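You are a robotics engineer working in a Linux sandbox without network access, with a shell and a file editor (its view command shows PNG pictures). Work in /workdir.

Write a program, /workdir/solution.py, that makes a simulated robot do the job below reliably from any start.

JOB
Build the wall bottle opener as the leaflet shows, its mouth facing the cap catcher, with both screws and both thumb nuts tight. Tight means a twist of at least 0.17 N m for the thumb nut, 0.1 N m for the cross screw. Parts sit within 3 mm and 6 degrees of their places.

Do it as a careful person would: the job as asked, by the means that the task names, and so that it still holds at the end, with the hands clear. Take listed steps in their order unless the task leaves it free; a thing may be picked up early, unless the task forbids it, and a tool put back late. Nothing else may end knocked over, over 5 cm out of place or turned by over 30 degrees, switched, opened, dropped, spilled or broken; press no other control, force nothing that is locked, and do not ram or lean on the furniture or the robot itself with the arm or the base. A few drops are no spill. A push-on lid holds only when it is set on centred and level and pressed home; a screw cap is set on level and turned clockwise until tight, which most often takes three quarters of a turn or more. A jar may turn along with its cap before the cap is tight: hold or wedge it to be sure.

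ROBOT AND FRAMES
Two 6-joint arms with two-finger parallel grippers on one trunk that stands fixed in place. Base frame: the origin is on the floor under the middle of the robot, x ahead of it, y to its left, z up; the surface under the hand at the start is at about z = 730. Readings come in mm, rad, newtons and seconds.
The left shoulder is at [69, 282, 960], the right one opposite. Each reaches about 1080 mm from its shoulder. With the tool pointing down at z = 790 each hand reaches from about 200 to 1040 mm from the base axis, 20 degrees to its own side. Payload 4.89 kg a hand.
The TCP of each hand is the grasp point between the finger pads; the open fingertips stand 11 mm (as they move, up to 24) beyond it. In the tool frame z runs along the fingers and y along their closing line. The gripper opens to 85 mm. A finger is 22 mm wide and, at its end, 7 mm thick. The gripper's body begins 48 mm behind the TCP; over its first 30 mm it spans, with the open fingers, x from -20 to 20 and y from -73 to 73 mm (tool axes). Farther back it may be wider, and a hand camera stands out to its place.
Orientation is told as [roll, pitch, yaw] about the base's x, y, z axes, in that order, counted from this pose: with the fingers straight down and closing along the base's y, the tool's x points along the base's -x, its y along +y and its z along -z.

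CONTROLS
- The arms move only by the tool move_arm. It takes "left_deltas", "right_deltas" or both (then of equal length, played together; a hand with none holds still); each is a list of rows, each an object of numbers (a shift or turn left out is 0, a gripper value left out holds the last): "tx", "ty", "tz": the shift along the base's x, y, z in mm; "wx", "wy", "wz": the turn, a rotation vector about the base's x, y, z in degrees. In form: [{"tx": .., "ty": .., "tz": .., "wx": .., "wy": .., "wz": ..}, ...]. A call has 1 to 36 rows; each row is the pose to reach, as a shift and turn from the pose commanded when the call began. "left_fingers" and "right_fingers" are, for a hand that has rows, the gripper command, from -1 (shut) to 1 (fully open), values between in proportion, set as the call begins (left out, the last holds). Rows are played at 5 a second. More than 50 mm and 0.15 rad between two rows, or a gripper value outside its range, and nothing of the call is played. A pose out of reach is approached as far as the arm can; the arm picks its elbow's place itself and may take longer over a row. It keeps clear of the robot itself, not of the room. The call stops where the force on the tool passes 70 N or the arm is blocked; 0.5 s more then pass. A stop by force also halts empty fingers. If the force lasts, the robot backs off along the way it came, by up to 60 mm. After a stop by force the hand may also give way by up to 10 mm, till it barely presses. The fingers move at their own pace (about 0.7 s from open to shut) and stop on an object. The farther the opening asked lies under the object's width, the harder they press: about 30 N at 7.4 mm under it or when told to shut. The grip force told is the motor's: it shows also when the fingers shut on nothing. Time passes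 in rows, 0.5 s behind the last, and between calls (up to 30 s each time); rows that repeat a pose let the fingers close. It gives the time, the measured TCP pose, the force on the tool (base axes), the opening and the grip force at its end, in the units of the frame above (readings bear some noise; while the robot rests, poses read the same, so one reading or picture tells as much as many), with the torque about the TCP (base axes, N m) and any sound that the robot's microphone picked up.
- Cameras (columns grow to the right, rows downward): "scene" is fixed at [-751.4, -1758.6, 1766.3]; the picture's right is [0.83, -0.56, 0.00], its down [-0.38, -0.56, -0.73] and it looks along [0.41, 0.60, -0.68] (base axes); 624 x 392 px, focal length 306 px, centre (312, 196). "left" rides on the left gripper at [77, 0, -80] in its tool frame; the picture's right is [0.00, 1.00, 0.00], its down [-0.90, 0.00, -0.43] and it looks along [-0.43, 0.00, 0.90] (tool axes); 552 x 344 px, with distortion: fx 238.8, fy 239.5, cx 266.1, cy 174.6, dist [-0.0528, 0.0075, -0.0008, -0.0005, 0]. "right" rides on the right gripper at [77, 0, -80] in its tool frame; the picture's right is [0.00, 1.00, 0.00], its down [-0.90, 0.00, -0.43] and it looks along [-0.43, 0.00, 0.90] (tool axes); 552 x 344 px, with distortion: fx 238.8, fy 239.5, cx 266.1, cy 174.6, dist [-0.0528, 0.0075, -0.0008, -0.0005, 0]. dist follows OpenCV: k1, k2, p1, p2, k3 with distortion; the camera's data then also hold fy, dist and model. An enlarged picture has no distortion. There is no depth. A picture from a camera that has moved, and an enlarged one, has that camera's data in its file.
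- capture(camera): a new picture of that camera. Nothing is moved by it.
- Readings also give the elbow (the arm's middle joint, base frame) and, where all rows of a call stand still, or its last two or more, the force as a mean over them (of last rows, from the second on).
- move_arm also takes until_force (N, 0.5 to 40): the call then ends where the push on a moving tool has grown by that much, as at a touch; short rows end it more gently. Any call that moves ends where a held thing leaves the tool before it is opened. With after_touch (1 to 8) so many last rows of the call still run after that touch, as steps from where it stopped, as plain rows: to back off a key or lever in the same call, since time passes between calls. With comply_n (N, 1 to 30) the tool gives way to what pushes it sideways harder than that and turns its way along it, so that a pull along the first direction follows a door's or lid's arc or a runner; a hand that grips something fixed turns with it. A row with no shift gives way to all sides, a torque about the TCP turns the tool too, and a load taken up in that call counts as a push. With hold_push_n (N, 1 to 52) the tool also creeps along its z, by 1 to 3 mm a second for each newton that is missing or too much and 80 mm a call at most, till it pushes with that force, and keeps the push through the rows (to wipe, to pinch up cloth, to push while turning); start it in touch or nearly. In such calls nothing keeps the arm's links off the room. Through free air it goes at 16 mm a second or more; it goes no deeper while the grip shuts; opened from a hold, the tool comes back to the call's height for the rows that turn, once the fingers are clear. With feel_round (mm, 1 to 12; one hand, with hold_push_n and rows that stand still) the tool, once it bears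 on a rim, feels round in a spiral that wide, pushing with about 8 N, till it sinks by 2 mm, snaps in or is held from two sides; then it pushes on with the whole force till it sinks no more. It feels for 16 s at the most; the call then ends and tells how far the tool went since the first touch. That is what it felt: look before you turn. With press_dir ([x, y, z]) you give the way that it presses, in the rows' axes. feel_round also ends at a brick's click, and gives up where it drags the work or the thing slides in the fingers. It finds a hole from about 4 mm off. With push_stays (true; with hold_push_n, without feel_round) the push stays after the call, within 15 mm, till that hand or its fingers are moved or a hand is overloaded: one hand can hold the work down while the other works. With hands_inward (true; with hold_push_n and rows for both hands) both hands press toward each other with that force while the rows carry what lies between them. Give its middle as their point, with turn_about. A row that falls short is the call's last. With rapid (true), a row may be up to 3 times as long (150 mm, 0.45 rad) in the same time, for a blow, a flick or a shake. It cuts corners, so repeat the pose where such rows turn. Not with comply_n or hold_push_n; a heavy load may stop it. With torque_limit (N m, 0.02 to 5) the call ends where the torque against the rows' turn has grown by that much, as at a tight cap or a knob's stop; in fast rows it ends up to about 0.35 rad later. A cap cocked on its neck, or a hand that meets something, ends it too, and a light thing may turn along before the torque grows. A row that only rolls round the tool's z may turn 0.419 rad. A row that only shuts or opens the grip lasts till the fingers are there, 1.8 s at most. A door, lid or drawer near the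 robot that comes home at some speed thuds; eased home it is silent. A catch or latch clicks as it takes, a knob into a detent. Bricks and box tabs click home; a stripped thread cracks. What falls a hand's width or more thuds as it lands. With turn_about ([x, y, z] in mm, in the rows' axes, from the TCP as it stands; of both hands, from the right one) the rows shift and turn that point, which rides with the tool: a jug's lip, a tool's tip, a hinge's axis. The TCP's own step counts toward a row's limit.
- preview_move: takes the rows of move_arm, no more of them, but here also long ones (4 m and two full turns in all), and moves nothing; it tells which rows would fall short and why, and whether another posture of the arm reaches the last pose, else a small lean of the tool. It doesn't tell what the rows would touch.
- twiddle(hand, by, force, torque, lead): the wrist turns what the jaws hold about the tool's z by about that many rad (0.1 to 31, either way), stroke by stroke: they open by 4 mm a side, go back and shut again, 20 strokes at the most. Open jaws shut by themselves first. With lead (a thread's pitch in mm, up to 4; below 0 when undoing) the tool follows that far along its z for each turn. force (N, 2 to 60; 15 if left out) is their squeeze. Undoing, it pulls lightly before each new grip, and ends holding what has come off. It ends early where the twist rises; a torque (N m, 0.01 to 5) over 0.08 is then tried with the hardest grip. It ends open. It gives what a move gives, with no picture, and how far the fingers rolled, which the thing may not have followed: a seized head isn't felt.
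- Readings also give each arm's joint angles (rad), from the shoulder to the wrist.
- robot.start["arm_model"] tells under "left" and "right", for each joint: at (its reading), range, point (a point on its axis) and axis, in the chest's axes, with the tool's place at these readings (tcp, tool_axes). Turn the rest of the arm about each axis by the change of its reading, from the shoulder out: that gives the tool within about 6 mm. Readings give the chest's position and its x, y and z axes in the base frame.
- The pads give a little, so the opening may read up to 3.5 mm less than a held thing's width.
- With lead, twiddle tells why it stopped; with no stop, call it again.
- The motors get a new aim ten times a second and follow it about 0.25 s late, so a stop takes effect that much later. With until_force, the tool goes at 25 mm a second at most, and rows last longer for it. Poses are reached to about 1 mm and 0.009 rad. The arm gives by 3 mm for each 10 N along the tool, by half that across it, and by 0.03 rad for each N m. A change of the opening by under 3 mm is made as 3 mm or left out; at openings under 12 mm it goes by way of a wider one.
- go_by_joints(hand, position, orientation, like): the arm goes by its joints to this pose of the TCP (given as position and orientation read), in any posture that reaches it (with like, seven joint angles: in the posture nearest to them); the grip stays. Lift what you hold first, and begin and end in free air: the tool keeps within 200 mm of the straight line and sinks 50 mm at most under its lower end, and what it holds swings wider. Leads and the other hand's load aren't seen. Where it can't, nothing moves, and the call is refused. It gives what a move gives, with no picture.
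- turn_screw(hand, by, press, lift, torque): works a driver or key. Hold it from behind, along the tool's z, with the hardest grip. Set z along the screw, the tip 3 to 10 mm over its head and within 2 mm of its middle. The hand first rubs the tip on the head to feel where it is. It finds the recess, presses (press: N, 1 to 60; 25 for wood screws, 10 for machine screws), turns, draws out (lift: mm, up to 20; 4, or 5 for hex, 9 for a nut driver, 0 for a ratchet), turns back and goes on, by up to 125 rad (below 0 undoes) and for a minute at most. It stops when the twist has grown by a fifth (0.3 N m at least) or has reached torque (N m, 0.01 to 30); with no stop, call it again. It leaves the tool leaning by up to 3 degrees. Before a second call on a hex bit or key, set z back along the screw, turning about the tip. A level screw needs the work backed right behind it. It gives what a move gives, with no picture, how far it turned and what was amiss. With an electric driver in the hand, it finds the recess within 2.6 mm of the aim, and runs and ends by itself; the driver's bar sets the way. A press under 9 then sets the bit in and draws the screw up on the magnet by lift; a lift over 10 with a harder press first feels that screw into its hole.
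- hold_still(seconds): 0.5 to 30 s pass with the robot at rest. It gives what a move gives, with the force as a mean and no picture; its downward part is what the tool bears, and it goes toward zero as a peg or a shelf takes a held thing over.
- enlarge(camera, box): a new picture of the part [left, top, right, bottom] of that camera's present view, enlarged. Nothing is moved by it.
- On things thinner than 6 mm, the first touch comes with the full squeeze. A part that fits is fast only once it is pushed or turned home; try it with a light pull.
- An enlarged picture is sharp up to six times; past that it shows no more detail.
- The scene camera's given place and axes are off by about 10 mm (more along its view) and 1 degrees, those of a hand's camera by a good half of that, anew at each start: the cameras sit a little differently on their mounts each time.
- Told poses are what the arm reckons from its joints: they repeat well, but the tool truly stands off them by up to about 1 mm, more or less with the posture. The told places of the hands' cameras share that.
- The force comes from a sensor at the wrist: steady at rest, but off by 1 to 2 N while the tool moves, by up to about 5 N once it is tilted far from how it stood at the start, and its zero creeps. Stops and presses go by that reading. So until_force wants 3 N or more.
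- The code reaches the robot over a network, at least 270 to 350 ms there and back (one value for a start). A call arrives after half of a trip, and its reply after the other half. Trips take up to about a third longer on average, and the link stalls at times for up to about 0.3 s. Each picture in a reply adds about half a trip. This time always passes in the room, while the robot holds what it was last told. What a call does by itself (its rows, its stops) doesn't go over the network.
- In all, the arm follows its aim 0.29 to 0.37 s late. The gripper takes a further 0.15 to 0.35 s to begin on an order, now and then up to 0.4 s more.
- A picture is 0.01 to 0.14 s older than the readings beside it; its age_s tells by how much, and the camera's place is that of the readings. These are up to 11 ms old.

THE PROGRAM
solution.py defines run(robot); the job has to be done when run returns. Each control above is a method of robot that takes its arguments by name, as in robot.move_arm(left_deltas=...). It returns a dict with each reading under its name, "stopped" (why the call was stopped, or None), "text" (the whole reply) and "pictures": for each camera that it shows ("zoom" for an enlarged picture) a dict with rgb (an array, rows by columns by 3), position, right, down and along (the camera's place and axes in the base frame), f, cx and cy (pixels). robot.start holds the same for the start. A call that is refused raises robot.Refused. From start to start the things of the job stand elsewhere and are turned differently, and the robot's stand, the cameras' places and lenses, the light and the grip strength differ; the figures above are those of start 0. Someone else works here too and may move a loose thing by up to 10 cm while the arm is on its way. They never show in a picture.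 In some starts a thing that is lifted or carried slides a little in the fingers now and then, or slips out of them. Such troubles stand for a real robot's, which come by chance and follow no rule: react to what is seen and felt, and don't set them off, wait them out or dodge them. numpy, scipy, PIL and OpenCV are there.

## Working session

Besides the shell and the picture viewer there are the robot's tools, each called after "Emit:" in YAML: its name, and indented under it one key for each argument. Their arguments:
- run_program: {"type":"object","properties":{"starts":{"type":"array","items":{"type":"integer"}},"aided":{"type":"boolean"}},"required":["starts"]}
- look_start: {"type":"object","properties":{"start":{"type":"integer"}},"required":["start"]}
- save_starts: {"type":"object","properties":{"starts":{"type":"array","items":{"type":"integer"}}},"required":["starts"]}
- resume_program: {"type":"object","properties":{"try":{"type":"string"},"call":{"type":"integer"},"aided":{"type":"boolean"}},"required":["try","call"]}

Start 0 reads:
time: 0.0
left_position: [652.9, 323.5, 987.9]
left_orientation: [0.0, 0.0, 0.0]
left_wrist_force: [0.0, 0.0, 0.0]
left_wrist_torque: [0.0, 0.0, 0.0]
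left_opening: 85.1
left_gripper_force: 0.1
left_joint angles: [-0.065, 0.283, 0.0, 1.648, 1.93, 1.571, -0.065]
left_elbow: [178.9, 420.9, 1368.0]
right_position: [685.8, -242.8, 1034.5]
right_orientation: [0.002, -0.002, 0.0]
right_wrist_force: [0.0, 0.0, 0.0]
right_wrist_torque: [0.0, 0.0, 0.0]
right_opening: 85.1
right_gripper_force: 0.1
right_joint angles: [0.068, 0.367, 0.0, 1.41, 1.778, 1.569, 0.068]
right_elbow: [211.2, -403.0, 1356.9]
chest position: [0.1, -0.1, 960.1]
chest axes: [[1.0, 0.0, 0.0], [0.0, 1.0, 0.0], [0.0, 0.0, 1.0]]
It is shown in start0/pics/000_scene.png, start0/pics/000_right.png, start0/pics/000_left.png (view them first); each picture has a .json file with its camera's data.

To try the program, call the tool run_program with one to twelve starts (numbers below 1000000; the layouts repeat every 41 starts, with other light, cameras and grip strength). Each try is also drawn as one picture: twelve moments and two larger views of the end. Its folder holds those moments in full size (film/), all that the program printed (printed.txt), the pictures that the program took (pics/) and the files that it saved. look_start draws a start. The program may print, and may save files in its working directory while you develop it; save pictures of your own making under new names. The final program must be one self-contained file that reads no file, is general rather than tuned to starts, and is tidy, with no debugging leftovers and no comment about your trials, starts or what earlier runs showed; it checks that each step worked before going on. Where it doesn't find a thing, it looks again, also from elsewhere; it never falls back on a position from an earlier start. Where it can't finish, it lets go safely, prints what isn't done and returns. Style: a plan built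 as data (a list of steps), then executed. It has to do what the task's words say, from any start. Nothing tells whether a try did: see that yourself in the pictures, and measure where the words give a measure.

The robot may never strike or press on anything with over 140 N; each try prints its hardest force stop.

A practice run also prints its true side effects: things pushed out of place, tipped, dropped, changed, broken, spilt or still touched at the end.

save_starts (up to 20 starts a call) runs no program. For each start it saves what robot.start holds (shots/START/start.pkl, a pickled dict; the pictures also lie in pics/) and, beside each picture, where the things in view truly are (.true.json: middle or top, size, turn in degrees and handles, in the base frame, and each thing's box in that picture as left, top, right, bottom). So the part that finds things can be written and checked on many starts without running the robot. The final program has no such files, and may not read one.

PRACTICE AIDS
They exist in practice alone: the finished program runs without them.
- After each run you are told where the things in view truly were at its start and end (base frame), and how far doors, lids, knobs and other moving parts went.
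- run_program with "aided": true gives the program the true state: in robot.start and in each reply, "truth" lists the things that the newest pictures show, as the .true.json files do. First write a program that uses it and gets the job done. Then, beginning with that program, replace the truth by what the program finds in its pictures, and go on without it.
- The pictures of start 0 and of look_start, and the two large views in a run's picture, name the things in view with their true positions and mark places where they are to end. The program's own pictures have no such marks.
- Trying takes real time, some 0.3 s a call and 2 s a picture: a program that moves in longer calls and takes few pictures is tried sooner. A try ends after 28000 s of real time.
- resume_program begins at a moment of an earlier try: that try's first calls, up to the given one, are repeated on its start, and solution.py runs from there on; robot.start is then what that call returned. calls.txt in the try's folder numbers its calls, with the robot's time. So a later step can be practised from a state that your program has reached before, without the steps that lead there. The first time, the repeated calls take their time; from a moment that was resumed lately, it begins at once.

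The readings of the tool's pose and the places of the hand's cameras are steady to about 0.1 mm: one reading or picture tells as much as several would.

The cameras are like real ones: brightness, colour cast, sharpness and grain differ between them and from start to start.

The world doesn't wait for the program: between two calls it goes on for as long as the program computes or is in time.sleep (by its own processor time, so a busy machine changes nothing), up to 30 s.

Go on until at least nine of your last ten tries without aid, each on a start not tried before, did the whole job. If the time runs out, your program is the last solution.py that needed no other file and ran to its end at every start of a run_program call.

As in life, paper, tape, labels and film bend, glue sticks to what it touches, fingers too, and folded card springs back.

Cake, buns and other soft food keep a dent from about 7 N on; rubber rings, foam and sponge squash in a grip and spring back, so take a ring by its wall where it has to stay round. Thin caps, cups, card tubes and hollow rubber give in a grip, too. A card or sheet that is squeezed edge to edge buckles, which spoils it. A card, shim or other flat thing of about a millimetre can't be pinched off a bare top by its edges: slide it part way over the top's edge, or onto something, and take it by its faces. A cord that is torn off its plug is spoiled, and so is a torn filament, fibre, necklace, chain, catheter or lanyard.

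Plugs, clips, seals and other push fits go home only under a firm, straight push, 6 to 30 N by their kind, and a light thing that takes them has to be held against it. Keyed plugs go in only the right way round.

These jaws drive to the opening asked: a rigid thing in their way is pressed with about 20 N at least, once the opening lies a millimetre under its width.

```bash
cd /workdir; ls -laR . | head -50; for f in start0/pics/*.json; do echo $f; cat $f; echo; done; nproc; free -g; python -V
```

```text
.:
total 16
drwxr-xr-x  4 agent agent 4096 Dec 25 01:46 .
drwxr-xr-x 22 root  root  4096 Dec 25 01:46 ..
drwxr-xr-x  2 agent agent 4096 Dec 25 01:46 pics
drwxr-xr-x  3 agent agent 4096 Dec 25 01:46 start0

./pics:
total 8
drwxr-xr-x 2 agent agent 4096 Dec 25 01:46 .
drwxr-xr-x 4 agent agent 4096 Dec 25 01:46 ..

./start0:
total 12
drwxr-xr-x 3 agent agent 4096 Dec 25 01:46 .
drwxr-xr-x 4 agent agent 4096 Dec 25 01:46 ..
drwxr-xr-x 2 agent agent 4096 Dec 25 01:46 pics

./start0/pics:
total 948
drwxr-xr-x 2 agent agent   4096 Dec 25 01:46 .
drwxr-xr-x 3 agent agent   4096 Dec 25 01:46 ..
-rw-r--r-- 1 agent agent    275 Jan  1  1970 000_left.json
-rw-r--r-- 1 agent agent 305971 Jan  1  1970 000_left.png
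-rw-r--r-- 1 agent agent    270 Jan  1  1970 000_right.json
-rw-r--r-- 1 agent agent 276454 Jan  1  1970 000_right.png
-rw-r--r-- 1 agent agent    197 Jan  1  1970 000_scene.json
-rw-r--r-- 1 agent agent 361628 Jan  1  1970 000_scene.png
start0/pics/000_left.json
{"position": [575.0, 323.2, 1067.9], "right": [0.0016, 1.0, -0.0009], "down": [0.9028, -0.0011, 0.4303], "along": [0.4303, -0.0015, -0.9028], "f": 238.8, "cx": 266.1, "cy": 174.6, "fy": 239.5, "dist": [-0.0528, 0.0075, -0.0008, -0.0005, 0], "model": "radial", "age_s": 0.027}
start0/pics/000_right.json
{"position": [609.5, -243.2, 1114.8], "right": [0.0023, 1.0, 0.0022], "down": [0.9023, -0.003, 0.431], "along": [0.431, 0.001, -0.9023], "f": 238.8, "cx": 266.1, "cy": 174.6, "fy": 239.5, "dist": [-0.0528, 0.0075, -0.0008, -0.0005, 0], "model": "radial", "age_s": 0.047}
start0/pics/000_scene.json
{"position": [-751.4, -1758.6, 1766.3], "right": [0.826, -0.5637, 0.0], "down": [-0.3838, -0.5625, -0.7323], "along": [0.4128, 0.6049, -0.681], "f": 306.3, "cx": 312.0, "cy": 196.0, "age_s": 0.046}
2
               total        used        free      shared  buff/cache   available
Mem:               3           0           3           0           0           3
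Swap:              0           0           0
Python 3.13.15
```

View /workdir/start0/pics/000_scene.png

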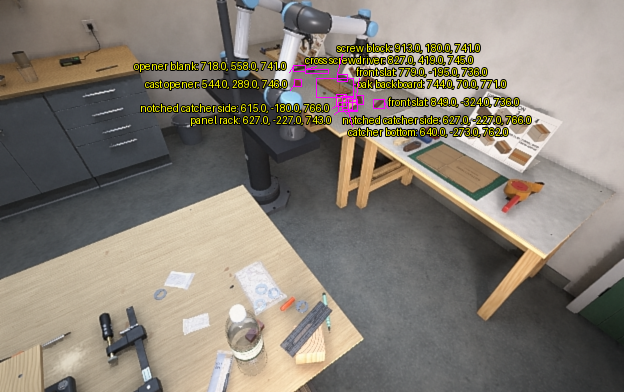

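View /workdir/start0/pics/000_right.png

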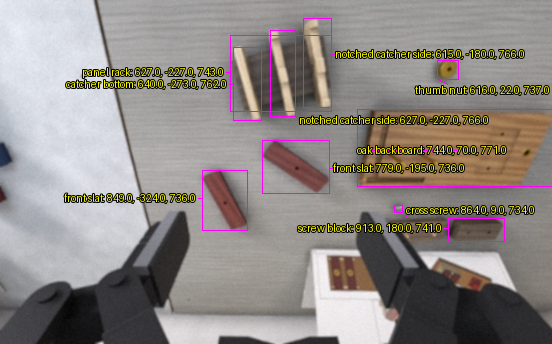

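View /workdir/start0/pics/000_left.png

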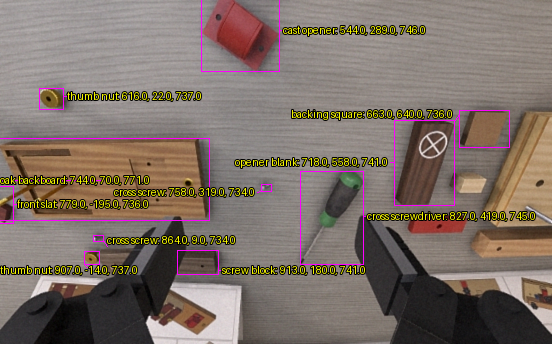

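Emit:
save_starts:
  starts: [0,1,2,3,4,5,6,7,8,9,10,11,12,13,14,15,16,17,18,19]

```text
shots/0: start.pkl, pics/000_scene.true.json, pics/000_right.true.json, pics/000_left.true.json
shots/1: start.pkl, pics/000_scene.true.json, pics/000_right.true.json, pics/000_left.true.json
shots/2: start.pkl, pics/000_scene.true.json, pics/000_right.true.json, pics/000_left.true.json
shots/3: start.pkl, pics/000_scene.true.json, pics/000_right.true.json, pics/000_left.true.json
shots/4: start.pkl, pics/000_scene.true.json, pics/000_right.true.json, pics/000_left.true.json
shots/5: start.pkl, pics/000_scene.true.json, pics/000_right.true.json, pics/000_left.true.json
shots/6: start.pkl, pics/000_scene.true.json, pics/000_right.true.json, pics/000_left.true.json
shots/7: start.pkl, pics/000_scene.true.json, pics/000_right.true.json, pics/000_left.true.json
shots/8: start.pkl, pics/000_scene.true.json, pics/000_right.true.json, pics/000_left.true.json
shots/9: start.pkl, pics/000_scene.true.json, pics/000_right.true.json, pics/000_left.true.json
shots/10: start.pkl, pics/000_scene.true.json, pics/000_right.true.json, pics/000_left.true.json
shots/11: start.pkl, pics/000_scene.true.json, pics/000_right.true.json, pics/000_left.true.json
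shots/12: start.pkl, pics/000_scene.true.json, pics/000_right.true.json, pics/000_left.true.json
shots/13: start.pkl, pics/000_scene.true.json, pics/000_right.true.json, pics/000_left.true.json
shots/14: start.pkl, pics/000_scene.true.json, pics/000_right.true.json, pics/000_left.true.json
shots/15: start.pkl, pics/000_scene.true.json, pics/000_right.true.json, pics/000_left.true.json
shots/16: start.pkl, pics/000_scene.true.json, pics/000_right.true.json, pics/000_left.true.json
shots/17: start.pkl, pics/000_scene.true.json, pics/000_right.true.json, pics/000_left.true.json
shots/18: start.pkl, pics/000_scene.true.json, pics/000_right.true.json, pics/000_left.true.json
shots/19: start.pkl, pics/000_scene.true.json, pics/000_right.true.json, pics/000_left.true.json
```

Emit:
look_start:
  start: 1

```text
time: 0.0
left_position: [667.9, 423.8, 1054.0]
left_orientation: [0.0, 0.0, 0.0]
left_wrist_force: [0.0, 0.0, 0.0]
left_wrist_torque: [0.0, 0.0, 0.0]
left_opening: 85.3
left_gripper_force: 0.1
left_joint angles: [-0.229, 0.257, 0.0, 1.506, 1.765, 1.571, -0.229]
left_elbow: [167.0, 437.9, 1370.8]
right_position: [547.9, -122.1, 1010.6]
right_orientation: [0.0, 0.0, -0.002]
right_wrist_force: [0.0, 0.0, 0.0]
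right_wrist_torque: [0.0, 0.0, 0.0]
right_opening: 85.3
right_gripper_force: 0.1
right_joint angles: [0.312, 0.199, 0.0, 1.695, 1.894, 1.571, 0.314]
right_elbow: [138.0, -387.9, 1376.9]
chest position: [0.1, 0.0, 959.9]
chest axes: [[1.0, 0.0, 0.0], [0.0, 1.0, 0.0], [0.0, 0.0, 1.0]]
pictures: runs/002_start1/pics/000_scene.png, runs/002_start1/pics/000_right.png, runs/002_start1/pics/000_left.png
```

```bash
cd /workdir; for f in shots/0/pics/*.true.json; do echo $f; cat $f; echo; done; python -c "
import pickle
d=pickle.load(open('shots/0/start.pkl','rb'))
for k,v in d.items():
    if k!='pictures': print(k, v)
for k,v in d['pictures'].items(): print(k, {a:(b if a!='rgb' else b.shape) for a,b in v.items()})
"
```

```text
shots/0/pics/000_left.true.json
{"time_s": 0.0, "things": [{"name": "oak backboard", "centre": [744.0, 70.0, 771.0], "size": [300.0, 130.0, 82.0], "yaw": -90.0, "tilt": 0, "foot_top_z": [730.0, 812.0], "box": [-4, 138, 209, 220]}, {"name": "notched catcher side", "centre": [615.0, -180.0, 766.0], "size": [10.0, 104.0, 56.0], "yaw": -75.0, "tilt": 0, "foot_top_z": [738.0, 794.0]}, {"name": "notched catcher side", "centre": [627.0, -227.0, 766.0], "size": [10.0, 104.0, 56.0], "yaw": -75.0, "tilt": 0, "foot_top_z": [738.0, 794.0]}, {"name": "catcher bottom", "centre": [640.0, -273.0, 762.0], "size": [10.0, 93.0, 49.0], "yaw": -75.0, "tilt": 0, "foot_top_z": [738.0, 787.0]}, {"name": "front slat", "centre": [779.0, -195.0, 736.0], "size": [34.0, 122.0, 12.0], "yaw": -35.0, "tilt": 0, "foot_top_z": [730.0, 742.0], "box": [-27, 186, 13, 223]}, {"name": "front slat", "centre": [849.0, -324.0, 736.0], "size": [34.0, 122.0, 12.0], "yaw": -69.0, "tilt": 0, "foot_top_z": [730.0, 742.0]}, {"name": "cast opener", "centre": [544.0, 289.0, 746.0], "size": [52.0, 80.0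, 33.0], "yaw": 145.0, "tilt": 0, "foot_top_z": [730.0, 763.0], "box": [201, -9, 279, 71]}, {"name": "thumb nut", "centre": [907.0, -14.0, 737.0], "size": [25.0, 25.0, 15.0], "yaw": 29.0, "tilt": 0, "foot_top_z": [730.0, 745.0], "box": [84, 251, 99, 264]}, {"name": "thumb nut", "centre": [616.0, 22.0, 737.0], "size": [25.0, 25.0, 15.0], "yaw": 97.0, "tilt": 0, "foot_top_z": [730.0, 745.0], "box": [39, 88, 63, 109]}, {"name": "cross screw", "centre": [864.0, 9.0, 734.0], "size": [11.0, 11.0, 15.0], "yaw": 88.0, "tilt": 74, "foot_top_z": [727.0, 742.0], "box": [93, 235, 103, 241]}, {"name": "cross screw", "centre": [758.0, 319.0, 734.0], "size": [11.0, 11.0, 15.0], "yaw": 104.0, "tilt": 74, "foot_top_z": [727.0, 742.0], "box": [261, 184, 271, 191]}, {"name": "panel rack", "centre": [627.0, -227.0, 743.0], "size": [131.0, 70.0, 26.0], "yaw": -75.0, "tilt": 0, "foot_top_z": [730.0, 756.0]}, {"name": "cross screwdriver", "centre": [827.0, 419.0, 745.0], "size": [204.0, 34.0, 31.0], "yaw": -20.0, "tilt": 0, "foot_top_z": [730.0, 761.0], "handles": [[773.0, 438.0, 745.0]], "box": [300, 171, 363, 264]}, {"name": "opener blank", "centre": [718.0, 558.0, 741.0], "size": [130.0, 46.0, 22.0], "yaw": 0.0, "tilt": 0, "foot_top_z": [730.0, 752.0], "box": [394, 120, 454, 205]}, {"name": "screw block", "centre": [913.0, 180.0, 741.0], "size": [90.0, 40.0, 22.0], "yaw": -90.0, "tilt": 0, "foot_top_z": [730.0, 752.0], "box": [177, 250, 218, 274]}, {"name": "backing square", "centre": [663.0, 640.0, 736.0], "size": [50.0, 50.0, 12.0], "yaw": -90.0, "tilt": 0, "foot_top_z": [730.0, 742.0], "box": [459, 110, 509, 147]}]}
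shots/0/pics/000_right.true.json
{"time_s": 0.0, "things": [{"name": "oak backboard", "centre": [744.0, 70.0, 771.0], "size": [300.0, 130.0, 82.0], "yaw": -90.0, "tilt": 0, "foot_top_z": [730.0, 812.0], "box": [357, 109, 555, 186]}, {"name": "notched catcher side", "centre": [615.0, -180.0, 766.0], "size": [10.0, 104.0, 56.0], "yaw": -75.0, "tilt": 0, "foot_top_z": [738.0, 794.0], "box": [303, 18, 331, 107]}, {"name": "notched catcher side", "centre": [627.0, -227.0, 766.0], "size": [10.0, 104.0, 56.0], "yaw": -75.0, "tilt": 0, "foot_top_z": [738.0, 794.0], "box": [270, 30, 295, 116]}, {"name": "catcher bottom", "centre": [640.0, -273.0, 762.0], "size": [10.0, 93.0, 49.0], "yaw": -75.0, "tilt": 0, "foot_top_z": [738.0, 787.0], "box": [233, 47, 261, 120]}, {"name": "front slat", "centre": [779.0, -195.0, 736.0], "size": [34.0, 122.0, 12.0], "yaw": -35.0, "tilt": 0, "foot_top_z": [730.0, 742.0], "box": [262, 140, 329, 193]}, {"name": "front slat", "centre": [849.0, -324.0, 736.0], "size": [34.0, 122.0, 12.0], "yaw": -69.0, "tilt": 0, "foot_top_z": [730.0, 742.0], "box": [202, 170, 247, 230]}, {"name": "cast opener", "centre": [544.0, 289.0, 746.0], "size": [52.0, 80.0, 33.0], "yaw": 145.0, "tilt": 0, "foot_top_z": [730.0, 763.0]}, {"name": "thumb nut", "centre": [907.0, -14.0, 737.0], "size": [25.0, 25.0, 15.0], "yaw": 29.0, "tilt": 0, "foot_top_z": [730.0, 745.0]}, {"name": "thumb nut", "centre": [616.0, 22.0, 737.0], "size": [25.0, 25.0, 15.0], "yaw": 97.0, "tilt": 0, "foot_top_z": [730.0, 745.0], "box": [437, 60, 458, 79]}, {"name": "cross screw", "centre": [864.0, 9.0, 734.0], "size": [11.0, 11.0, 15.0], "yaw": 88.0, "tilt": 74, "foot_top_z": [727.0, 742.0], "box": [394, 205, 402, 212]}, {"name": "cross screw", "centre": [758.0, 319.0, 734.0], "size": [11.0, 11.0, 15.0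], "yaw": 104.0, "tilt": 74, "foot_top_z": [727.0, 742.0]}, {"name": "panel rack", "centre": [627.0, -227.0, 743.0], "size": [131.0, 70.0, 26.0], "yaw": -75.0, "tilt": 0, "foot_top_z": [730.0, 756.0], "box": [230, 35, 331, 111]}, {"name": "cross screwdriver", "centre": [827.0, 419.0, 745.0], "size": [204.0, 34.0, 31.0], "yaw": -20.0, "tilt": 0, "foot_top_z": [730.0, 761.0], "handles": [[773.0, 438.0, 745.0]]}, {"name": "opener blank", "centre": [718.0, 558.0, 741.0], "size": [130.0, 46.0, 22.0], "yaw": 0.0, "tilt": 0, "foot_top_z": [730.0, 752.0]}, {"name": "screw block", "centre": [913.0, 180.0, 741.0], "size": [90.0, 40.0, 22.0], "yaw": -90.0, "tilt": 0, "foot_top_z": [730.0, 752.0], "box": [448, 218, 504, 241]}, {"name": "backing square", "centre": [663.0, 640.0, 736.0], "size": [50.0, 50.0, 12.0], "yaw": -90.0, "tilt": 0, "foot_top_z": [730.0, 742.0]}]}
shots/0/pics/000_scene.true.json
{"time_s": 0.0, "things": [{"name": "oak backboard", "centre": [744.0, 70.0, 771.0], "size": [300.0, 130.0, 82.0], "yaw": -90.0, "tilt": 0, "foot_top_z": [730.0, 812.0], "box": [316, 78, 353, 97]}, {"name": "notched catcher side", "centre": [615.0, -180.0, 766.0], "size": [10.0, 104.0, 56.0], "yaw": -75.0, "tilt": 0, "foot_top_z": [738.0, 794.0], "box": [336, 94, 346, 106]}, {"name": "notched catcher side", "centre": [627.0, -227.0, 766.0], "size": [10.0, 104.0, 56.0], "yaw": -75.0, "tilt": 0, "foot_top_z": [738.0, 794.0], "box": [342, 96, 352, 109]}, {"name": "catcher bottom", "centre": [640.0, -273.0, 762.0], "size": [10.0, 93.0, 49.0], "yaw": -75.0, "tilt": 0, "foot_top_z": [738.0, 787.0], "box": [348, 99, 357, 110]}, {"name": "front slat", "centre": [779.0, -195.0, 736.0], "size": [34.0, 122.0, 12.0], "yaw": -35.0, "tilt": 0, "foot_top_z": [730.0, 742.0], "box": [356, 95, 363, 104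]}, {"name": "front slat", "centre": [849.0, -324.0, 736.0], "size": [34.0, 122.0, 12.0], "yaw": -69.0, "tilt": 0, "foot_top_z": [730.0, 742.0], "box": [373, 99, 384, 108]}, {"name": "cast opener", "centre": [544.0, 289.0, 746.0], "size": [52.0, 80.0, 33.0], "yaw": 145.0, "tilt": 0, "foot_top_z": [730.0, 763.0], "box": [294, 79, 301, 86]}, {"name": "thumb nut", "centre": [907.0, -14.0, 737.0], "size": [25.0, 25.0, 15.0], "yaw": 29.0, "tilt": 0, "foot_top_z": [730.0, 745.0]}, {"name": "thumb nut", "centre": [616.0, 22.0, 737.0], "size": [25.0, 25.0, 15.0], "yaw": 97.0, "tilt": 0, "foot_top_z": [730.0, 745.0]}, {"name": "cross screw", "centre": [864.0, 9.0, 734.0], "size": [11.0, 11.0, 15.0], "yaw": 88.0, "tilt": 74, "foot_top_z": [727.0, 742.0]}, {"name": "cross screw", "centre": [758.0, 319.0, 734.0], "size": [11.0, 11.0, 15.0], "yaw": 104.0, "tilt": 74, "foot_top_z": [727.0, 742.0]}, {"name": "panel rack", "centre": [627.0, -227.0, 743.0], "size": [131.0, 70.0, 26.0], "yaw": -75.0, "tilt": 0, "foot_top_z": [730.0, 756.0], "box": [338, 102, 357, 111]}, {"name": "cross screwdriver", "centre": [827.0, 419.0, 745.0], "size": [204.0, 34.0, 31.0], "yaw": -20.0, "tilt": 0, "foot_top_z": [730.0, 761.0], "handles": [[773.0, 438.0, 745.0]], "box": [305, 69, 328, 73]}, {"name": "opener blank", "centre": [718.0, 558.0, 741.0], "size": [130.0, 46.0, 22.0], "yaw": 0.0, "tilt": 0, "foot_top_z": [730.0, 752.0], "box": [293, 65, 305, 71]}, {"name": "screw block", "centre": [913.0, 180.0, 741.0], "size": [90.0, 40.0, 22.0], "yaw": -90.0, "tilt": 0, "foot_top_z": [730.0, 752.0], "box": [337, 74, 347, 81]}, {"name": "backing square", "centre": [663.0, 640.0, 736.0], "size": [50.0, 50.0, 12.0], "yaw": -90.0, "tilt": 0, "foot_top_z": [730.0, 742.0]}]}
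stopped None
text time: 0.0
left_position: [652.9, 323.5, 987.9]
left_orientation: [0.0, 0.0, 0.0]
left_wrist_force: [0.0, 0.0, 0.0]
left_wrist_torque: [0.0, 0.0, 0.0]
left_opening: 85.1
left_gripper_force: 0.1
left_joint angles: [-0.065, 0.283, 0.0, 1.648, 1.93, 1.571, -0.065]
left_elbow: [178.9, 420.9, 1368.0]
right_position: [685.8, -242.8, 1034.5]
right_orientation: [0.002, -0.002, 0.0]
right_wrist_force: [0.0, 0.0, 0.0]
right_wrist_torque: [0.0, 0.0, 0.0]
right_opening: 85.1
right_gripper_force: 0.1
right_joint angles: [0.068, 0.367, 0.0, 1.41, 1.778, 1.569, 0.068]
right_elbow: [211.2, -403.0, 1356.9]
chest position: [0.1, -0.1, 960.1]
chest axes: [[1.0, 0.0, 0.0], [0.0, 1.0, 0.0], [0.0, 0.0, 1.0]]
time 0.0
left_position [652.9, 323.5, 987.9]
left_orientation [0.0, 0.0, 0.0]
left_wrist_force [0.0, 0.0, 0.0]
left_wrist_torque [0.0, 0.0, 0.0]
left_opening 85.1
left_gripper_force 0.1
left_joint angles [-0.065, 0.283, 0.0, 1.648, 1.93, 1.571, -0.065]
left_elbow [178.9, 420.9, 1368.0]
right_position [685.8, -242.8, 1034.5]
right_orientation [0.002, -0.002, 0.0]
right_wrist_force [0.0, 0.0, 0.0]
right_wrist_torque [0.0, 0.0, 0.0]
right_opening 85.1
right_gripper_force 0.1
right_joint angles [0.068, 0.367, 0.0, 1.41, 1.778, 1.569, 0.068]
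right_elbow [211.2, -403.0, 1356.9]
chest position [0.1, -0.1, 960.1]
chest axes [[1.0, 0.0, 0.0], [0.0, 1.0, 0.0], [0.0, 0.0, 1.0]]
arm_model {'left': {'at': [-0.06405, 0.28309, 0.0, 1.64794, 1.93103, 1.57027, -0.06388], 'range': [[-2.96706, 2.96706], [-1.65806, 1.95477], [0.0, 0.0], [0.03491, 2.86234], [-1.15192, 4.76475], [-2.96706, 2.96706], [-3.05433, 3.05433]], 'point': [[60.0, 420.0, 0.0], [68.8, 282.3, 0.0], [68.8, 282.3, 0.0], [178.9, 420.6, 408.1], [545.0, 444.1, 269.9], [553.1, 317.4, 269.9], [652.9, 323.7, 169.9]], 'axis': [[0.0, 0.0, -1.0], [-0.064, 0.9979, 0.0], [0.0, 0.0, 0.0], [-0.064, 0.9979, 0.0], [0.064, -0.9979, 0.0], [0.9979, 0.064, 0.0], [-0.0001, 0.0005, 1.0]], 'slides': [False, False, False, False, False, False, False], 'tcp': [652.9, 323.6, 27.9], 'tool_axes': [[-1.0, -0.0001, -0.0001], [-0.0001, 1.0, -0.0005], [0.0001, -0.0005, -1.0]]}, 'right': {'at': [0.06737, 0.36652, 0.0, 1.4111, 1.77867, 1.56835, 0.06807], 'range': [[-2.96706, 2.96706], [-1.65806, 1.95477], [0.0, 0.0], [0.03491, 2.86234], [-1.15192, 4.76475], [-2.96706, 2.96706], [-3.05433, 3.05433]], 'point': [[60.0, -420.0, 0.0], [50.7, -282.3, 0.0], [50.7, -282.3, 0.0], [211.5, -402.8, 396.8], [594.3, -377.0, 316.3], [585.7, -250.3, 316.3], [685.6, -243.3, 216.4]], 'axis': [[0.0, 0.0, 1.0], [-0.0673, 0.9977, 0.0], [0.0, 0.0, 0.0], [-0.0673, 0.9977, 0.0], [0.0673, -0.9977, 0.0], [-0.9977, -0.0673, -0.0012], [0.001, 0.0025, -1.0]], 'slides': [False, False, False, False, False, False, False], 'tcp': [685.7, -242.9, 74.4], 'tool_axes': [[-1.0, 0.0007, -0.001], [0.0007, 1.0, 0.0025], [0.001, 0.0025, -1.0]]}}
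scene {'position': array([ -751.4, -1758.6,  1766.3]), 'right': array([ 0.826 , -0.5637,  0.    ]), 'down': array([-0.3838, -0.5625, -0.7323]), 'along': array([ 0.4128,  0.6049, -0.681 ]), 'f': 306.3, 'cx': 312.0, 'cy': 196.0, 'age_s': 0.046, 'rgb': (392, 624, 3)}
right {'position': array([ 609.5, -243.2, 1114.8]), 'right': array([0.0023, 1.    , 0.0022]), 'down': array([ 0.9023, -0.003 ,  0.431 ]), 'along': array([ 0.431 ,  0.001 , -0.9023]), 'f': 238.8, 'cx': 266.1, 'cy': 174.6, 'fy': 239.5, 'dist': array([-0.0528,  0.0075, -0.0008, -0.0005,  0.    ]), 'model': 'radial', 'age_s': 0.047, 'rgb': (344, 552, 3)}
left {'position': array([ 575. ,  323.2, 1067.9]), 'right': array([ 1.6e-03,  1.0e+00, -9.0e-04]), 'down': array([ 0.9028, -0.0011,  0.4303]), 'along': array([ 0.4303, -0.0015, -0.9028]), 'f': 238.8, 'cx': 266.1, 'cy': 174.6, 'fy': 239.5, 'dist': array([-0.0528,  0.0075, -0.0008, -0.0005,  0.    ]), 'model': 'radial', 'age_s': 0.027, 'rgb': (344, 552, 3)}
```

View /workdir/runs/002_start1/pics/000_left.png

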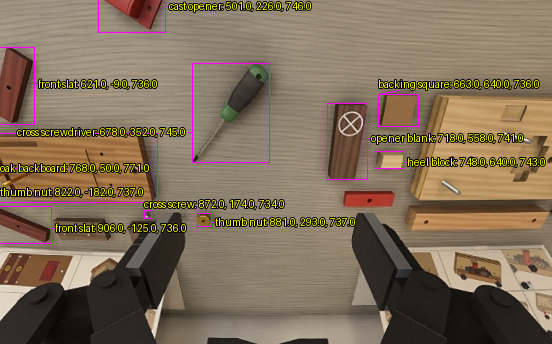

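View /workdir/runs/002_start1/pics/000_right.png

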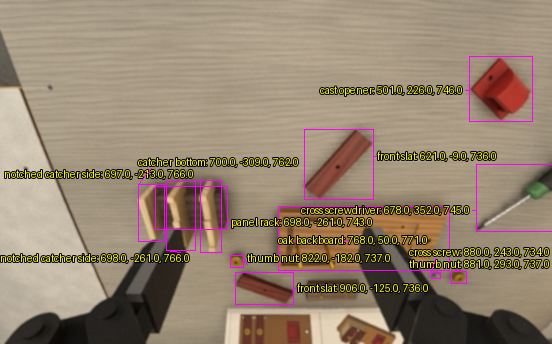

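Emit:
save_starts:
  starts: [20,21,22,23,24,25,26,27,28,29,30,31,32,33,34,35,36,37,38,39]

```text
shots/20: start.pkl, pics/000_scene.true.json, pics/000_right.true.json, pics/000_left.true.json
shots/21: start.pkl, pics/000_scene.true.json, pics/000_right.true.json, pics/000_left.true.json
shots/22: start.pkl, pics/000_scene.true.json, pics/000_right.true.json, pics/000_left.true.json
shots/23: start.pkl, pics/000_scene.true.json, pics/000_right.true.json, pics/000_left.true.json
shots/24: start.pkl, pics/000_scene.true.json, pics/000_right.true.json, pics/000_left.true.json
shots/25: start.pkl, pics/000_scene.true.json, pics/000_right.true.json, pics/000_left.true.json
shots/26: start.pkl, pics/000_scene.true.json, pics/000_right.true.json, pics/000_left.true.json
shots/27: start.pkl, pics/000_scene.true.json, pics/000_right.true.json, pics/000_left.true.json
shots/28: start.pkl, pics/000_scene.true.json, pics/000_right.true.json, pics/000_left.true.json
shots/29: start.pkl, pics/000_scene.true.json, pics/000_right.true.json, pics/000_left.true.json
shots/30: start.pkl, pics/000_scene.true.json, pics/000_right.true.json, pics/000_left.true.json
shots/31: start.pkl, pics/000_scene.true.json, pics/000_right.true.json, pics/000_left.true.json
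shots/32: start.pkl, pics/000_scene.true.json, pics/000_right.true.json, pics/000_left.true.json
shots/33: start.pkl, pics/000_scene.true.json, pics/000_right.true.json, pics/000_left.true.json
shots/34: start.pkl, pics/000_scene.true.json, pics/000_right.true.json, pics/000_left.true.json
shots/35: start.pkl, pics/000_scene.true.json, pics/000_right.true.json, pics/000_left.true.json
shots/36: start.pkl, pics/000_scene.true.json, pics/000_right.true.json, pics/000_left.true.json
shots/37: start.pkl, pics/000_scene.true.json, pics/000_right.true.json, pics/000_left.true.json
shots/38: start.pkl, pics/000_scene.true.json, pics/000_right.true.json, pics/000_left.true.json
shots/39: start.pkl, pics/000_scene.true.json, pics/000_right.true.json, pics/000_left.true.json
```

Emit:
save_starts:
  starts: [40,41,42,82]

```text
shots/40: start.pkl, pics/000_scene.true.json, pics/000_right.true.json, pics/000_left.true.json
shots/41: start.pkl, pics/000_scene.true.json, pics/000_right.true.json, pics/000_left.true.json
shots/42: start.pkl, pics/000_scene.true.json, pics/000_right.true.json, pics/000_left.true.json
shots/82: start.pkl, pics/000_scene.true.json, pics/000_right.true.json, pics/000_left.true.json
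```

```bash
cd /workdir; mkdir -p dev; cat > dev/stats.py <<'E'
import json,glob,pickle,collections,numpy as np
allt=collections.defaultdict(list)
for s in list(range(43))+[82]:
    things={}
    for c in ['scene','left','right']:
        for t in json.load(open(f'shots/{s}/pics/000_{c}.true.json'))['things']:
            things[(t['name'],tuple(t['centre']))]=t
    d=pickle.load(open(f'shots/{s}/start.pkl','rb'))
    for t in things.values(): allt[t['name']].append((s,t))
    print(s,d['left_position'],d['right_position'],d['chest position'],d['pictures']['left']['f'],d['pictures']['right']['f'],d['pictures']['left']['rgb'].shape, len(things))
for n,l in allt.items():
    c=np.array([t['centre'] for s,t in l]); 
    print(n,len(l),c.min(0),c.max(0),set(tuple(t['size']) for s,t in l),sorted(set(t['tilt'] for s,t in l)),'yaw',min(t['yaw'] for s,t in l),max(t['yaw'] for s,t in l))
for n in ['oak backboard','screw block','panel rack','cross screwdriver']:
    print(n,[(s,t['centre'],t['yaw']) for s,t in allt[n]])
E
python dev/stats.py
```

```text
0 [652.9, 323.5, 987.9] [685.8, -242.8, 1034.5] [0.1, -0.1, 960.1] 238.8 238.8 (344, 552, 3) 16
1 [667.9, 423.8, 1054.0] [547.9, -122.1, 1010.6] [0.1, 0.0, 959.9] 238.8 238.8 (344, 552, 3) 16
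2 [593.9, 156.3, 1059.7] [644.0, -358.1, 1024.5] [0.1, -0.0, 960.1] 238.8 238.8 (344, 552, 3) 13
3 [554.0, 87.4, 1086.3] [480.3, -407.3, 1087.1] [-0.2, 0.1, 960.2] 238.8 238.8 (344, 552, 3) 12
4 [671.5, 221.3, 1031.2] [560.8, -250.2, 993.9] [0.2, 0.0, 960.0] 238.8 238.8 (344, 552, 3) 15
5 [609.3, 403.2, 1050.4] [531.3, -179.0, 1071.4] [-0.0, -0.0, 959.9] 238.8 238.8 (344, 552, 3) 16
6 [552.3, 95.1, 994.3] [485.1, -352.8, 1066.8] [-0.1, -0.0, 960.0] 238.8 238.8 (344, 552, 3) 15
7 [626.7, 107.6, 1000.5] [520.6, -288.8, 1007.9] [-0.0, 0.0, 960.0] 238.8 238.8 (344, 552, 3) 15
8 [667.7, 265.9, 992.3] [611.0, -304.8, 1051.9] [-0.2, 0.0, 959.9] 238.8 238.8 (344, 552, 3) 16
9 [619.0, 152.6, 1017.6] [695.4, -359.4, 1028.7] [0.1, -0.1, 960.0] 238.8 238.8 (344, 552, 3) 15
10 [662.0, 184.3, 1026.2] [507.8, -331.0, 1093.1] [0.1, -0.0, 960.1] 238.8 238.8 (344, 552, 3) 16
11 [591.6, 279.4, 1027.5] [515.5, -220.8, 1045.3] [0.0, 0.0, 960.1] 238.8 238.8 (344, 552, 3) 14
12 [542.4, 144.6, 1036.2] [590.3, -248.7, 990.5] [-0.0, -0.2, 960.0] 238.8 238.8 (344, 552, 3) 15
13 [551.3, 234.4, 995.3] [710.8, -370.5, 989.5] [-0.1, -0.1, 960.1] 238.8 238.8 (344, 552, 3) 16
14 [584.2, 215.5, 1064.1] [554.1, -270.5, 1010.5] [-0.1, 0.1, 960.2] 238.8 238.8 (344, 552, 3) 11
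15 [519.5, 209.7, 1093.7] [524.3, -196.2, 987.8] [-0.1, -0.1, 959.9] 238.8 238.8 (344, 552, 3) 12
16 [570.2, 366.4, 1055.9] [621.3, -210.8, 1018.1] [-0.0, -0.0, 960.1] 238.8 238.8 (344, 552, 3) 13
17 [553.7, 86.0, 1009.2] [659.6, -391.2, 1094.0] [0.0, 0.1, 960.1] 238.8 238.8 (344, 552, 3) 13
18 [546.8, 123.6, 1089.0] [663.7, -420.9, 1007.4] [0.1, 0.0, 959.9] 238.8 238.8 (344, 552, 3) 12
19 [555.5, 73.8, 1094.1] [547.6, -405.8, 1055.7] [0.1, 0.0, 959.9] 238.8 238.8 (344, 552, 3) 12
20 [540.8, 147.2, 1037.7] [598.8, -342.2, 995.8] [0.0, -0.1, 959.9] 238.8 238.8 (344, 552, 3) 13
21 [687.3, 302.7, 1015.1] [601.8, -274.2, 1053.7] [0.1, 0.0, 960.0] 238.8 238.8 (344, 552, 3) 16
22 [526.4, 191.6, 1035.9] [549.3, -351.6, 1097.4] [0.1, -0.1, 960.1] 238.8 238.8 (344, 552, 3) 14
23 [596.8, 143.2, 1046.1] [630.5, -393.3, 1008.6] [0.0, -0.1, 960.2] 238.8 238.8 (344, 552, 3) 14
24 [562.8, 227.8, 1002.2] [702.6, -288.3, 995.9] [-0.1, -0.1, 959.9] 238.8 238.8 (344, 552, 3) 16
25 [595.8, 281.8, 995.1] [649.0, -211.2, 1036.4] [0.0, 0.2, 959.9] 238.8 238.8 (344, 552, 3) 15
26 [643.0, 365.7, 1000.3] [605.7, -114.3, 1054.1] [-0.1, -0.0, 960.1] 238.8 238.8 (344, 552, 3) 16
27 [520.0, 209.5, 1073.9] [552.5, -241.0, 1011.9] [-0.1, -0.0, 959.8] 238.8 238.8 (344, 552, 3) 11
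28 [515.2, 296.2, 1056.3] [540.5, -148.0, 1035.5] [0.0, 0.0, 960.0] 238.8 238.8 (344, 552, 3) 13
29 [536.7, 159.1, 1091.6] [569.9, -255.3, 1054.4] [-0.1, -0.1, 959.9] 238.8 238.8 (344, 552, 3) 11
30 [671.0, 305.9, 1060.4] [690.1, -335.2, 1037.4] [-0.1, -0.0, 959.9] 238.8 238.8 (344, 552, 3) 15
31 [584.1, 215.7, 1046.8] [535.8, -163.1, 1041.8] [-0.2, -0.0, 959.9] 238.8 238.8 (344, 552, 3) 13
32 [550.6, 105.2, 1084.4] [523.7, -316.8, 1052.7] [0.1, 0.0, 960.1] 238.8 238.8 (344, 552, 3) 12
33 [684.2, 248.2, 1028.3] [628.0, -295.7, 1050.8] [-0.0, 0.0, 960.0] 238.8 238.8 (344, 552, 3) 15
34 [690.7, 300.7, 1049.0] [539.5, -151.3, 1032.4] [-0.1, 0.1, 960.1] 238.8 238.8 (344, 552, 3) 16
35 [539.6, 153.5, 989.9] [575.7, -334.9, 1044.1] [-0.0, -0.0, 960.1] 238.8 238.8 (344, 552, 3) 15
36 [541.8, 143.1, 1055.2] [636.9, -348.5, 1044.4] [0.1, 0.1, 960.0] 238.8 238.8 (344, 552, 3) 15
37 [522.5, 202.9, 1064.7] [532.6, -366.0, 1027.1] [0.0, -0.0, 960.0] 238.8 238.8 (344, 552, 3) 12
38 [663.6, 354.7, 1096.3] [534.1, -169.6, 1067.6] [0.1, -0.1, 960.1] 238.8 238.8 (344, 552, 3) 13
39 [525.6, 195.3, 1065.0] [695.1, -341.1, 1028.2] [-0.0, -0.1, 959.8] 238.8 238.8 (344, 552, 3) 12
40 [529.5, 182.7, 1005.0] [542.5, -371.2, 1063.6] [-0.0, 0.1, 959.9] 238.8 238.8 (344, 552, 3) 12
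41 [522.7, 299.4, 1065.6] [570.9, -202.0, 1085.1] [0.0, -0.1, 960.0] 238.8 238.8 (344, 552, 3) 11
42 [527.7, 348.8, 1059.5] [668.2, -238.8, 1038.7] [0.1, 0.0, 960.1] 238.8 238.8 (344, 552, 3) 14
82 [621.0, 272.2, 1045.2] [566.5, -224.3, 1009.0] [0.0, -0.2, 959.9] 238.8 238.8 (344, 552, 3) 15
oak backboard 44 [ 519. -143.  771.] [829. 249. 771.] {(300.0, 130.0, 82.0)} [0] yaw -178.0 170.0
notched catcher side 88 [ 582. -398.  766.] [792. -58. 766.] {(10.0, 104.0, 56.0)} [0] yaw -122.0 -56.0
catcher bottom 44 [ 584. -444.  762.] [ 791. -148.  762.] {(10.0, 93.0, 49.0)} [0] yaw -122.0 -56.0
front slat 88 [ 477. -476.  736.] [1091.   36.  736.] {(34.0, 122.0, 12.0)} [0] yaw -179.0 178.0
cast opener 44 [ 501. -113.  746.] [1018.  354.  746.] {(52.0, 80.0, 33.0)} [0] yaw -174.0 161.0
thumb nut 88 [ 567. -427.  737.] [1038.  324.  749.] {(25.0, 25.0, 15.0)} [0, 33, 41, 42, 90, 180] yaw -178.0 172.0
cross screw 77 [ 573. -240.  734.] [988. 362. 746.] {(11.0, 11.0, 15.0)} [74] yaw -180.0 178.0
panel rack 44 [ 599. -398.  743.] [ 789. -103.  743.] {(131.0, 70.0, 26.0)} [0] yaw -122.0 -56.0
cross screwdriver 36 [634. 165. 745.] [938. 466. 745.] {(204.0, 34.0, 31.0)} [0] yaw -39.0 35.0
opener blank 20 [668. 408. 741.] [768. 608. 741.] {(130.0, 46.0, 22.0)} [0] yaw 0.0 0.0
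screw block 18 [863.  30. 741.] [913. 230. 741.] {(90.0, 40.0, 22.0)} [0] yaw -90.0 -90.0
backing square 6 [613. 490. 736.] [663. 690. 736.] {(50.0, 50.0, 12.0)} [0] yaw -90.0 -90.0
heel block 4 [698. 490. 743.] [748. 640. 743.] {(36.0, 24.0, 26.0)} [0] yaw -90.0 -90.0
nut board 10 [ 845. -130.  743.] [913.  70. 743.] {(110.0, 50.0, 26.0)} [0] yaw -116.0 -90.0
wall opener leaflet 1 [1010.   47.  863.] [1010.   47.  863.] {(420.0, 193.0, 265.0)} [0] yaw -90.0 -90.0
oak backboard [(0, [744.0, 70.0, 771.0], -90.0), (1, [768.0, 50.0, 771.0], -90.0), (2, [742.0, -43.0, 771.0], -178.0), (3, [739.0, -110.0, 771.0], -93.0), (4, [768.0, 0.0, 771.0], -90.0), (5, [617.0, 71.0, 771.0], 79.0), (6, [772.0, -100.0, 771.0], -84.0), (7, [657.0, -33.0, 771.0], 4.0), (8, [728.0, -100.0, 771.0], 84.0), (9, [614.0, 72.0, 771.0], 170.0), (10, [653.0, -2.0, 771.0], 13.0), (11, [626.0, 44.0, 771.0], -176.0), (12, [612.0, 10.0, 771.0], -6.0), (13, [577.0, -139.0, 771.0], -171.0), (14, [806.0, -97.0, 771.0], -177.0), (15, [688.0, 16.0, 771.0], -5.0), (16, [764.0, 89.0, 771.0], -92.0), (17, [817.0, -43.0, 771.0], -91.0), (18, [700.0, -27.0, 771.0], -94.0), (19, [719.0, -52.0, 771.0], -92.0), (20, [793.0, -63.0, 771.0], 84.0), (21, [789.0, -29.0, 771.0], -97.0), (22, [592.0, -143.0, 771.0], -7.0), (23, [768.0, 0.0, 771.0], -90.0), (24, [519.0, 58.0, 771.0], 116.0), (25, [655.0, 249.0, 771.0], -163.0), (26, [629.0, 113.0, 771.0], 129.0), (27, [616.0, 197.0, 771.0], -171.0), (28, [690.0, 202.0, 771.0], -1.0), (29, [670.0, 33.0, 771.0], 168.0), (30, [745.0, 83.0, 771.0], -81.0), (31, [775.0, 71.0, 771.0], -91.0), (32, [597.0, -86.0, 771.0], 36.0), (33, [599.0, 125.0, 771.0], -7.0), (34, [721.0, 90.0, 771.0], -91.0), (35, [657.0, 40.0, 771.0], -38.0), (36, [736.0, -91.0, 771.0], 88.0), (37, [718.0, 0.0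, 771.0], -90.0), (38, [642.0, 168.0, 771.0], 131.0), (39, [829.0, 95.0, 771.0], -93.0), (40, [814.0, 4.0, 771.0], -89.0), (41, [744.0, 70.0, 771.0], -90.0), (42, [768.0, 50.0, 771.0], -90.0), (82, [744.0, 70.0, 771.0], -90.0)]
screw block [(0, [913.0, 180.0, 741.0], -90.0), (4, [913.0, 130.0, 741.0], -90.0), (6, [913.0, 30.0, 741.0], -90.0), (7, [913.0, 130.0, 741.0], -90.0), (9, [863.0, 130.0, 741.0], -90.0), (10, [863.0, 130.0, 741.0], -90.0), (11, [913.0, 180.0, 741.0], -90.0), (12, [863.0, 130.0, 741.0], -90.0), (21, [913.0, 130.0, 741.0], -90.0), (23, [913.0, 130.0, 741.0], -90.0), (24, [863.0, 130.0, 741.0], -90.0), (25, [913.0, 230.0, 741.0], -90.0), (26, [913.0, 230.0, 741.0], -90.0), (30, [913.0, 230.0, 741.0], -90.0), (33, [913.0, 230.0, 741.0], -90.0), (34, [863.0, 230.0, 741.0], -90.0), (35, [863.0, 130.0, 741.0], -90.0), (82, [913.0, 180.0, 741.0], -90.0)]
panel rack [(0, [627.0, -227.0, 743.0], -75.0), (1, [698.0, -261.0, 743.0], -88.0), (2, [729.0, -257.0, 743.0], -90.0), (3, [683.0, -398.0, 743.0], -73.0), (4, [739.0, -266.0, 743.0], -96.0), (5, [649.0, -197.0, 743.0], -78.0), (6, [747.0, -376.0, 743.0], -63.0), (7, [779.0, -268.0, 743.0], -85.0), (8, [704.0, -367.0, 743.0], -83.0), (9, [707.0, -161.0, 743.0], -66.0), (10, [654.0, -223.0, 743.0], -116.0), (11, [676.0, -256.0, 743.0], -108.0), (12, [700.0, -264.0, 743.0], -93.0), (13, [633.0, -333.0, 743.0], -104.0), (14, [782.0, -310.0, 743.0], -80.0), (15, [721.0, -265.0, 743.0], -68.0), (16, [602.0, -135.0, 743.0], -82.0), (17, [739.0, -316.0, 743.0], -87.0), (18, [765.0, -270.0, 743.0], -71.0), (19, [652.0, -346.0, 743.0], -96.0), (20, [743.0, -336.0, 743.0], -108.0), (21, [623.0, -272.0, 743.0], -85.0), (22, [649.0, -337.0, 743.0], -87.0), (23, [631.0, -296.0, 743.0], -99.0), (24, [627.0, -254.0, 743.0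], -56.0), (25, [705.0, -103.0, 743.0], -110.0), (26, [756.0, -205.0, 743.0], -122.0), (27, [609.0, -244.0, 743.0], -56.0), (28, [629.0, -128.0, 743.0], -64.0), (29, [657.0, -168.0, 743.0], -88.0), (30, [692.0, -213.0, 743.0], -101.0), (31, [665.0, -233.0, 743.0], -121.0), (32, [631.0, -336.0, 743.0], -60.0), (33, [730.0, -200.0, 743.0], -109.0), (34, [684.0, -210.0, 743.0], -94.0), (35, [682.0, -263.0, 743.0], -105.0), (36, [789.0, -327.0, 743.0], -93.0), (37, [599.0, -271.0, 743.0], -108.0), (38, [695.0, -240.0, 743.0], -60.0), (39, [712.0, -243.0, 743.0], -94.0), (40, [763.0, -269.0, 743.0], -105.0), (41, [627.0, -227.0, 743.0], -75.0), (42, [698.0, -261.0, 743.0], -88.0), (82, [627.0, -227.0, 743.0], -75.0)]
cross screwdriver [(0, [827.0, 419.0, 745.0], -20.0), (1, [678.0, 352.0, 745.0], -39.0), (2, [813.0, 165.0, 745.0], 34.0), (4, [868.0, 331.0, 745.0], -10.0), (5, [774.0, 388.0, 745.0], -5.0), (6, [677.0, 204.0, 745.0], -36.0), (7, [723.0, 334.0, 745.0], 3.0), (8, [780.0, 176.0, 745.0], -39.0), (9, [766.0, 351.0, 745.0], 3.0), (10, [634.0, 329.0, 745.0], 4.0), (11, [827.0, 411.0, 745.0], -10.0), (12, [827.0, 273.0, 745.0], 3.0), (13, [737.0, 313.0, 745.0], -32.0), (15, [750.0, 386.0, 745.0], 31.0), (16, [780.0, 425.0, 745.0], -28.0), (17, [744.0, 297.0, 745.0], 25.0), (20, [771.0, 284.0, 745.0], 35.0), (21, [692.0, 343.0, 745.0], -22.0), (22, [723.0, 321.0, 745.0], -8.0), (23, [748.0, 357.0, 745.0], -30.0), (24, [672.0, 368.0, 745.0], 12.0), (25, [718.0, 454.0, 745.0], -30.0), (26, [837.0, 466.0, 745.0], -4.0), (27, [682.0, 350.0, 745.0], 6.0), (28, [763.0, 438.0, 745.0], -2.0), (30, [740.0, 455.0, 745.0], -13.0), (31, [724.0, 381.0, 745.0], -21.0), (32, [645.0, 299.0, 745.0], -36.0), (33, [749.0, 453.0, 745.0], -24.0), (34, [860.0, 422.0, 745.0], 15.0), (35, [796.0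, 328.0, 745.0], 3.0), (36, [858.0, 217.0, 745.0], -16.0), (38, [938.0, 352.0, 745.0], -11.0), (40, [772.0, 223.0, 745.0], 13.0), (42, [678.0, 352.0, 745.0], -39.0), (82, [827.0, 419.0, 745.0], -20.0)]
```

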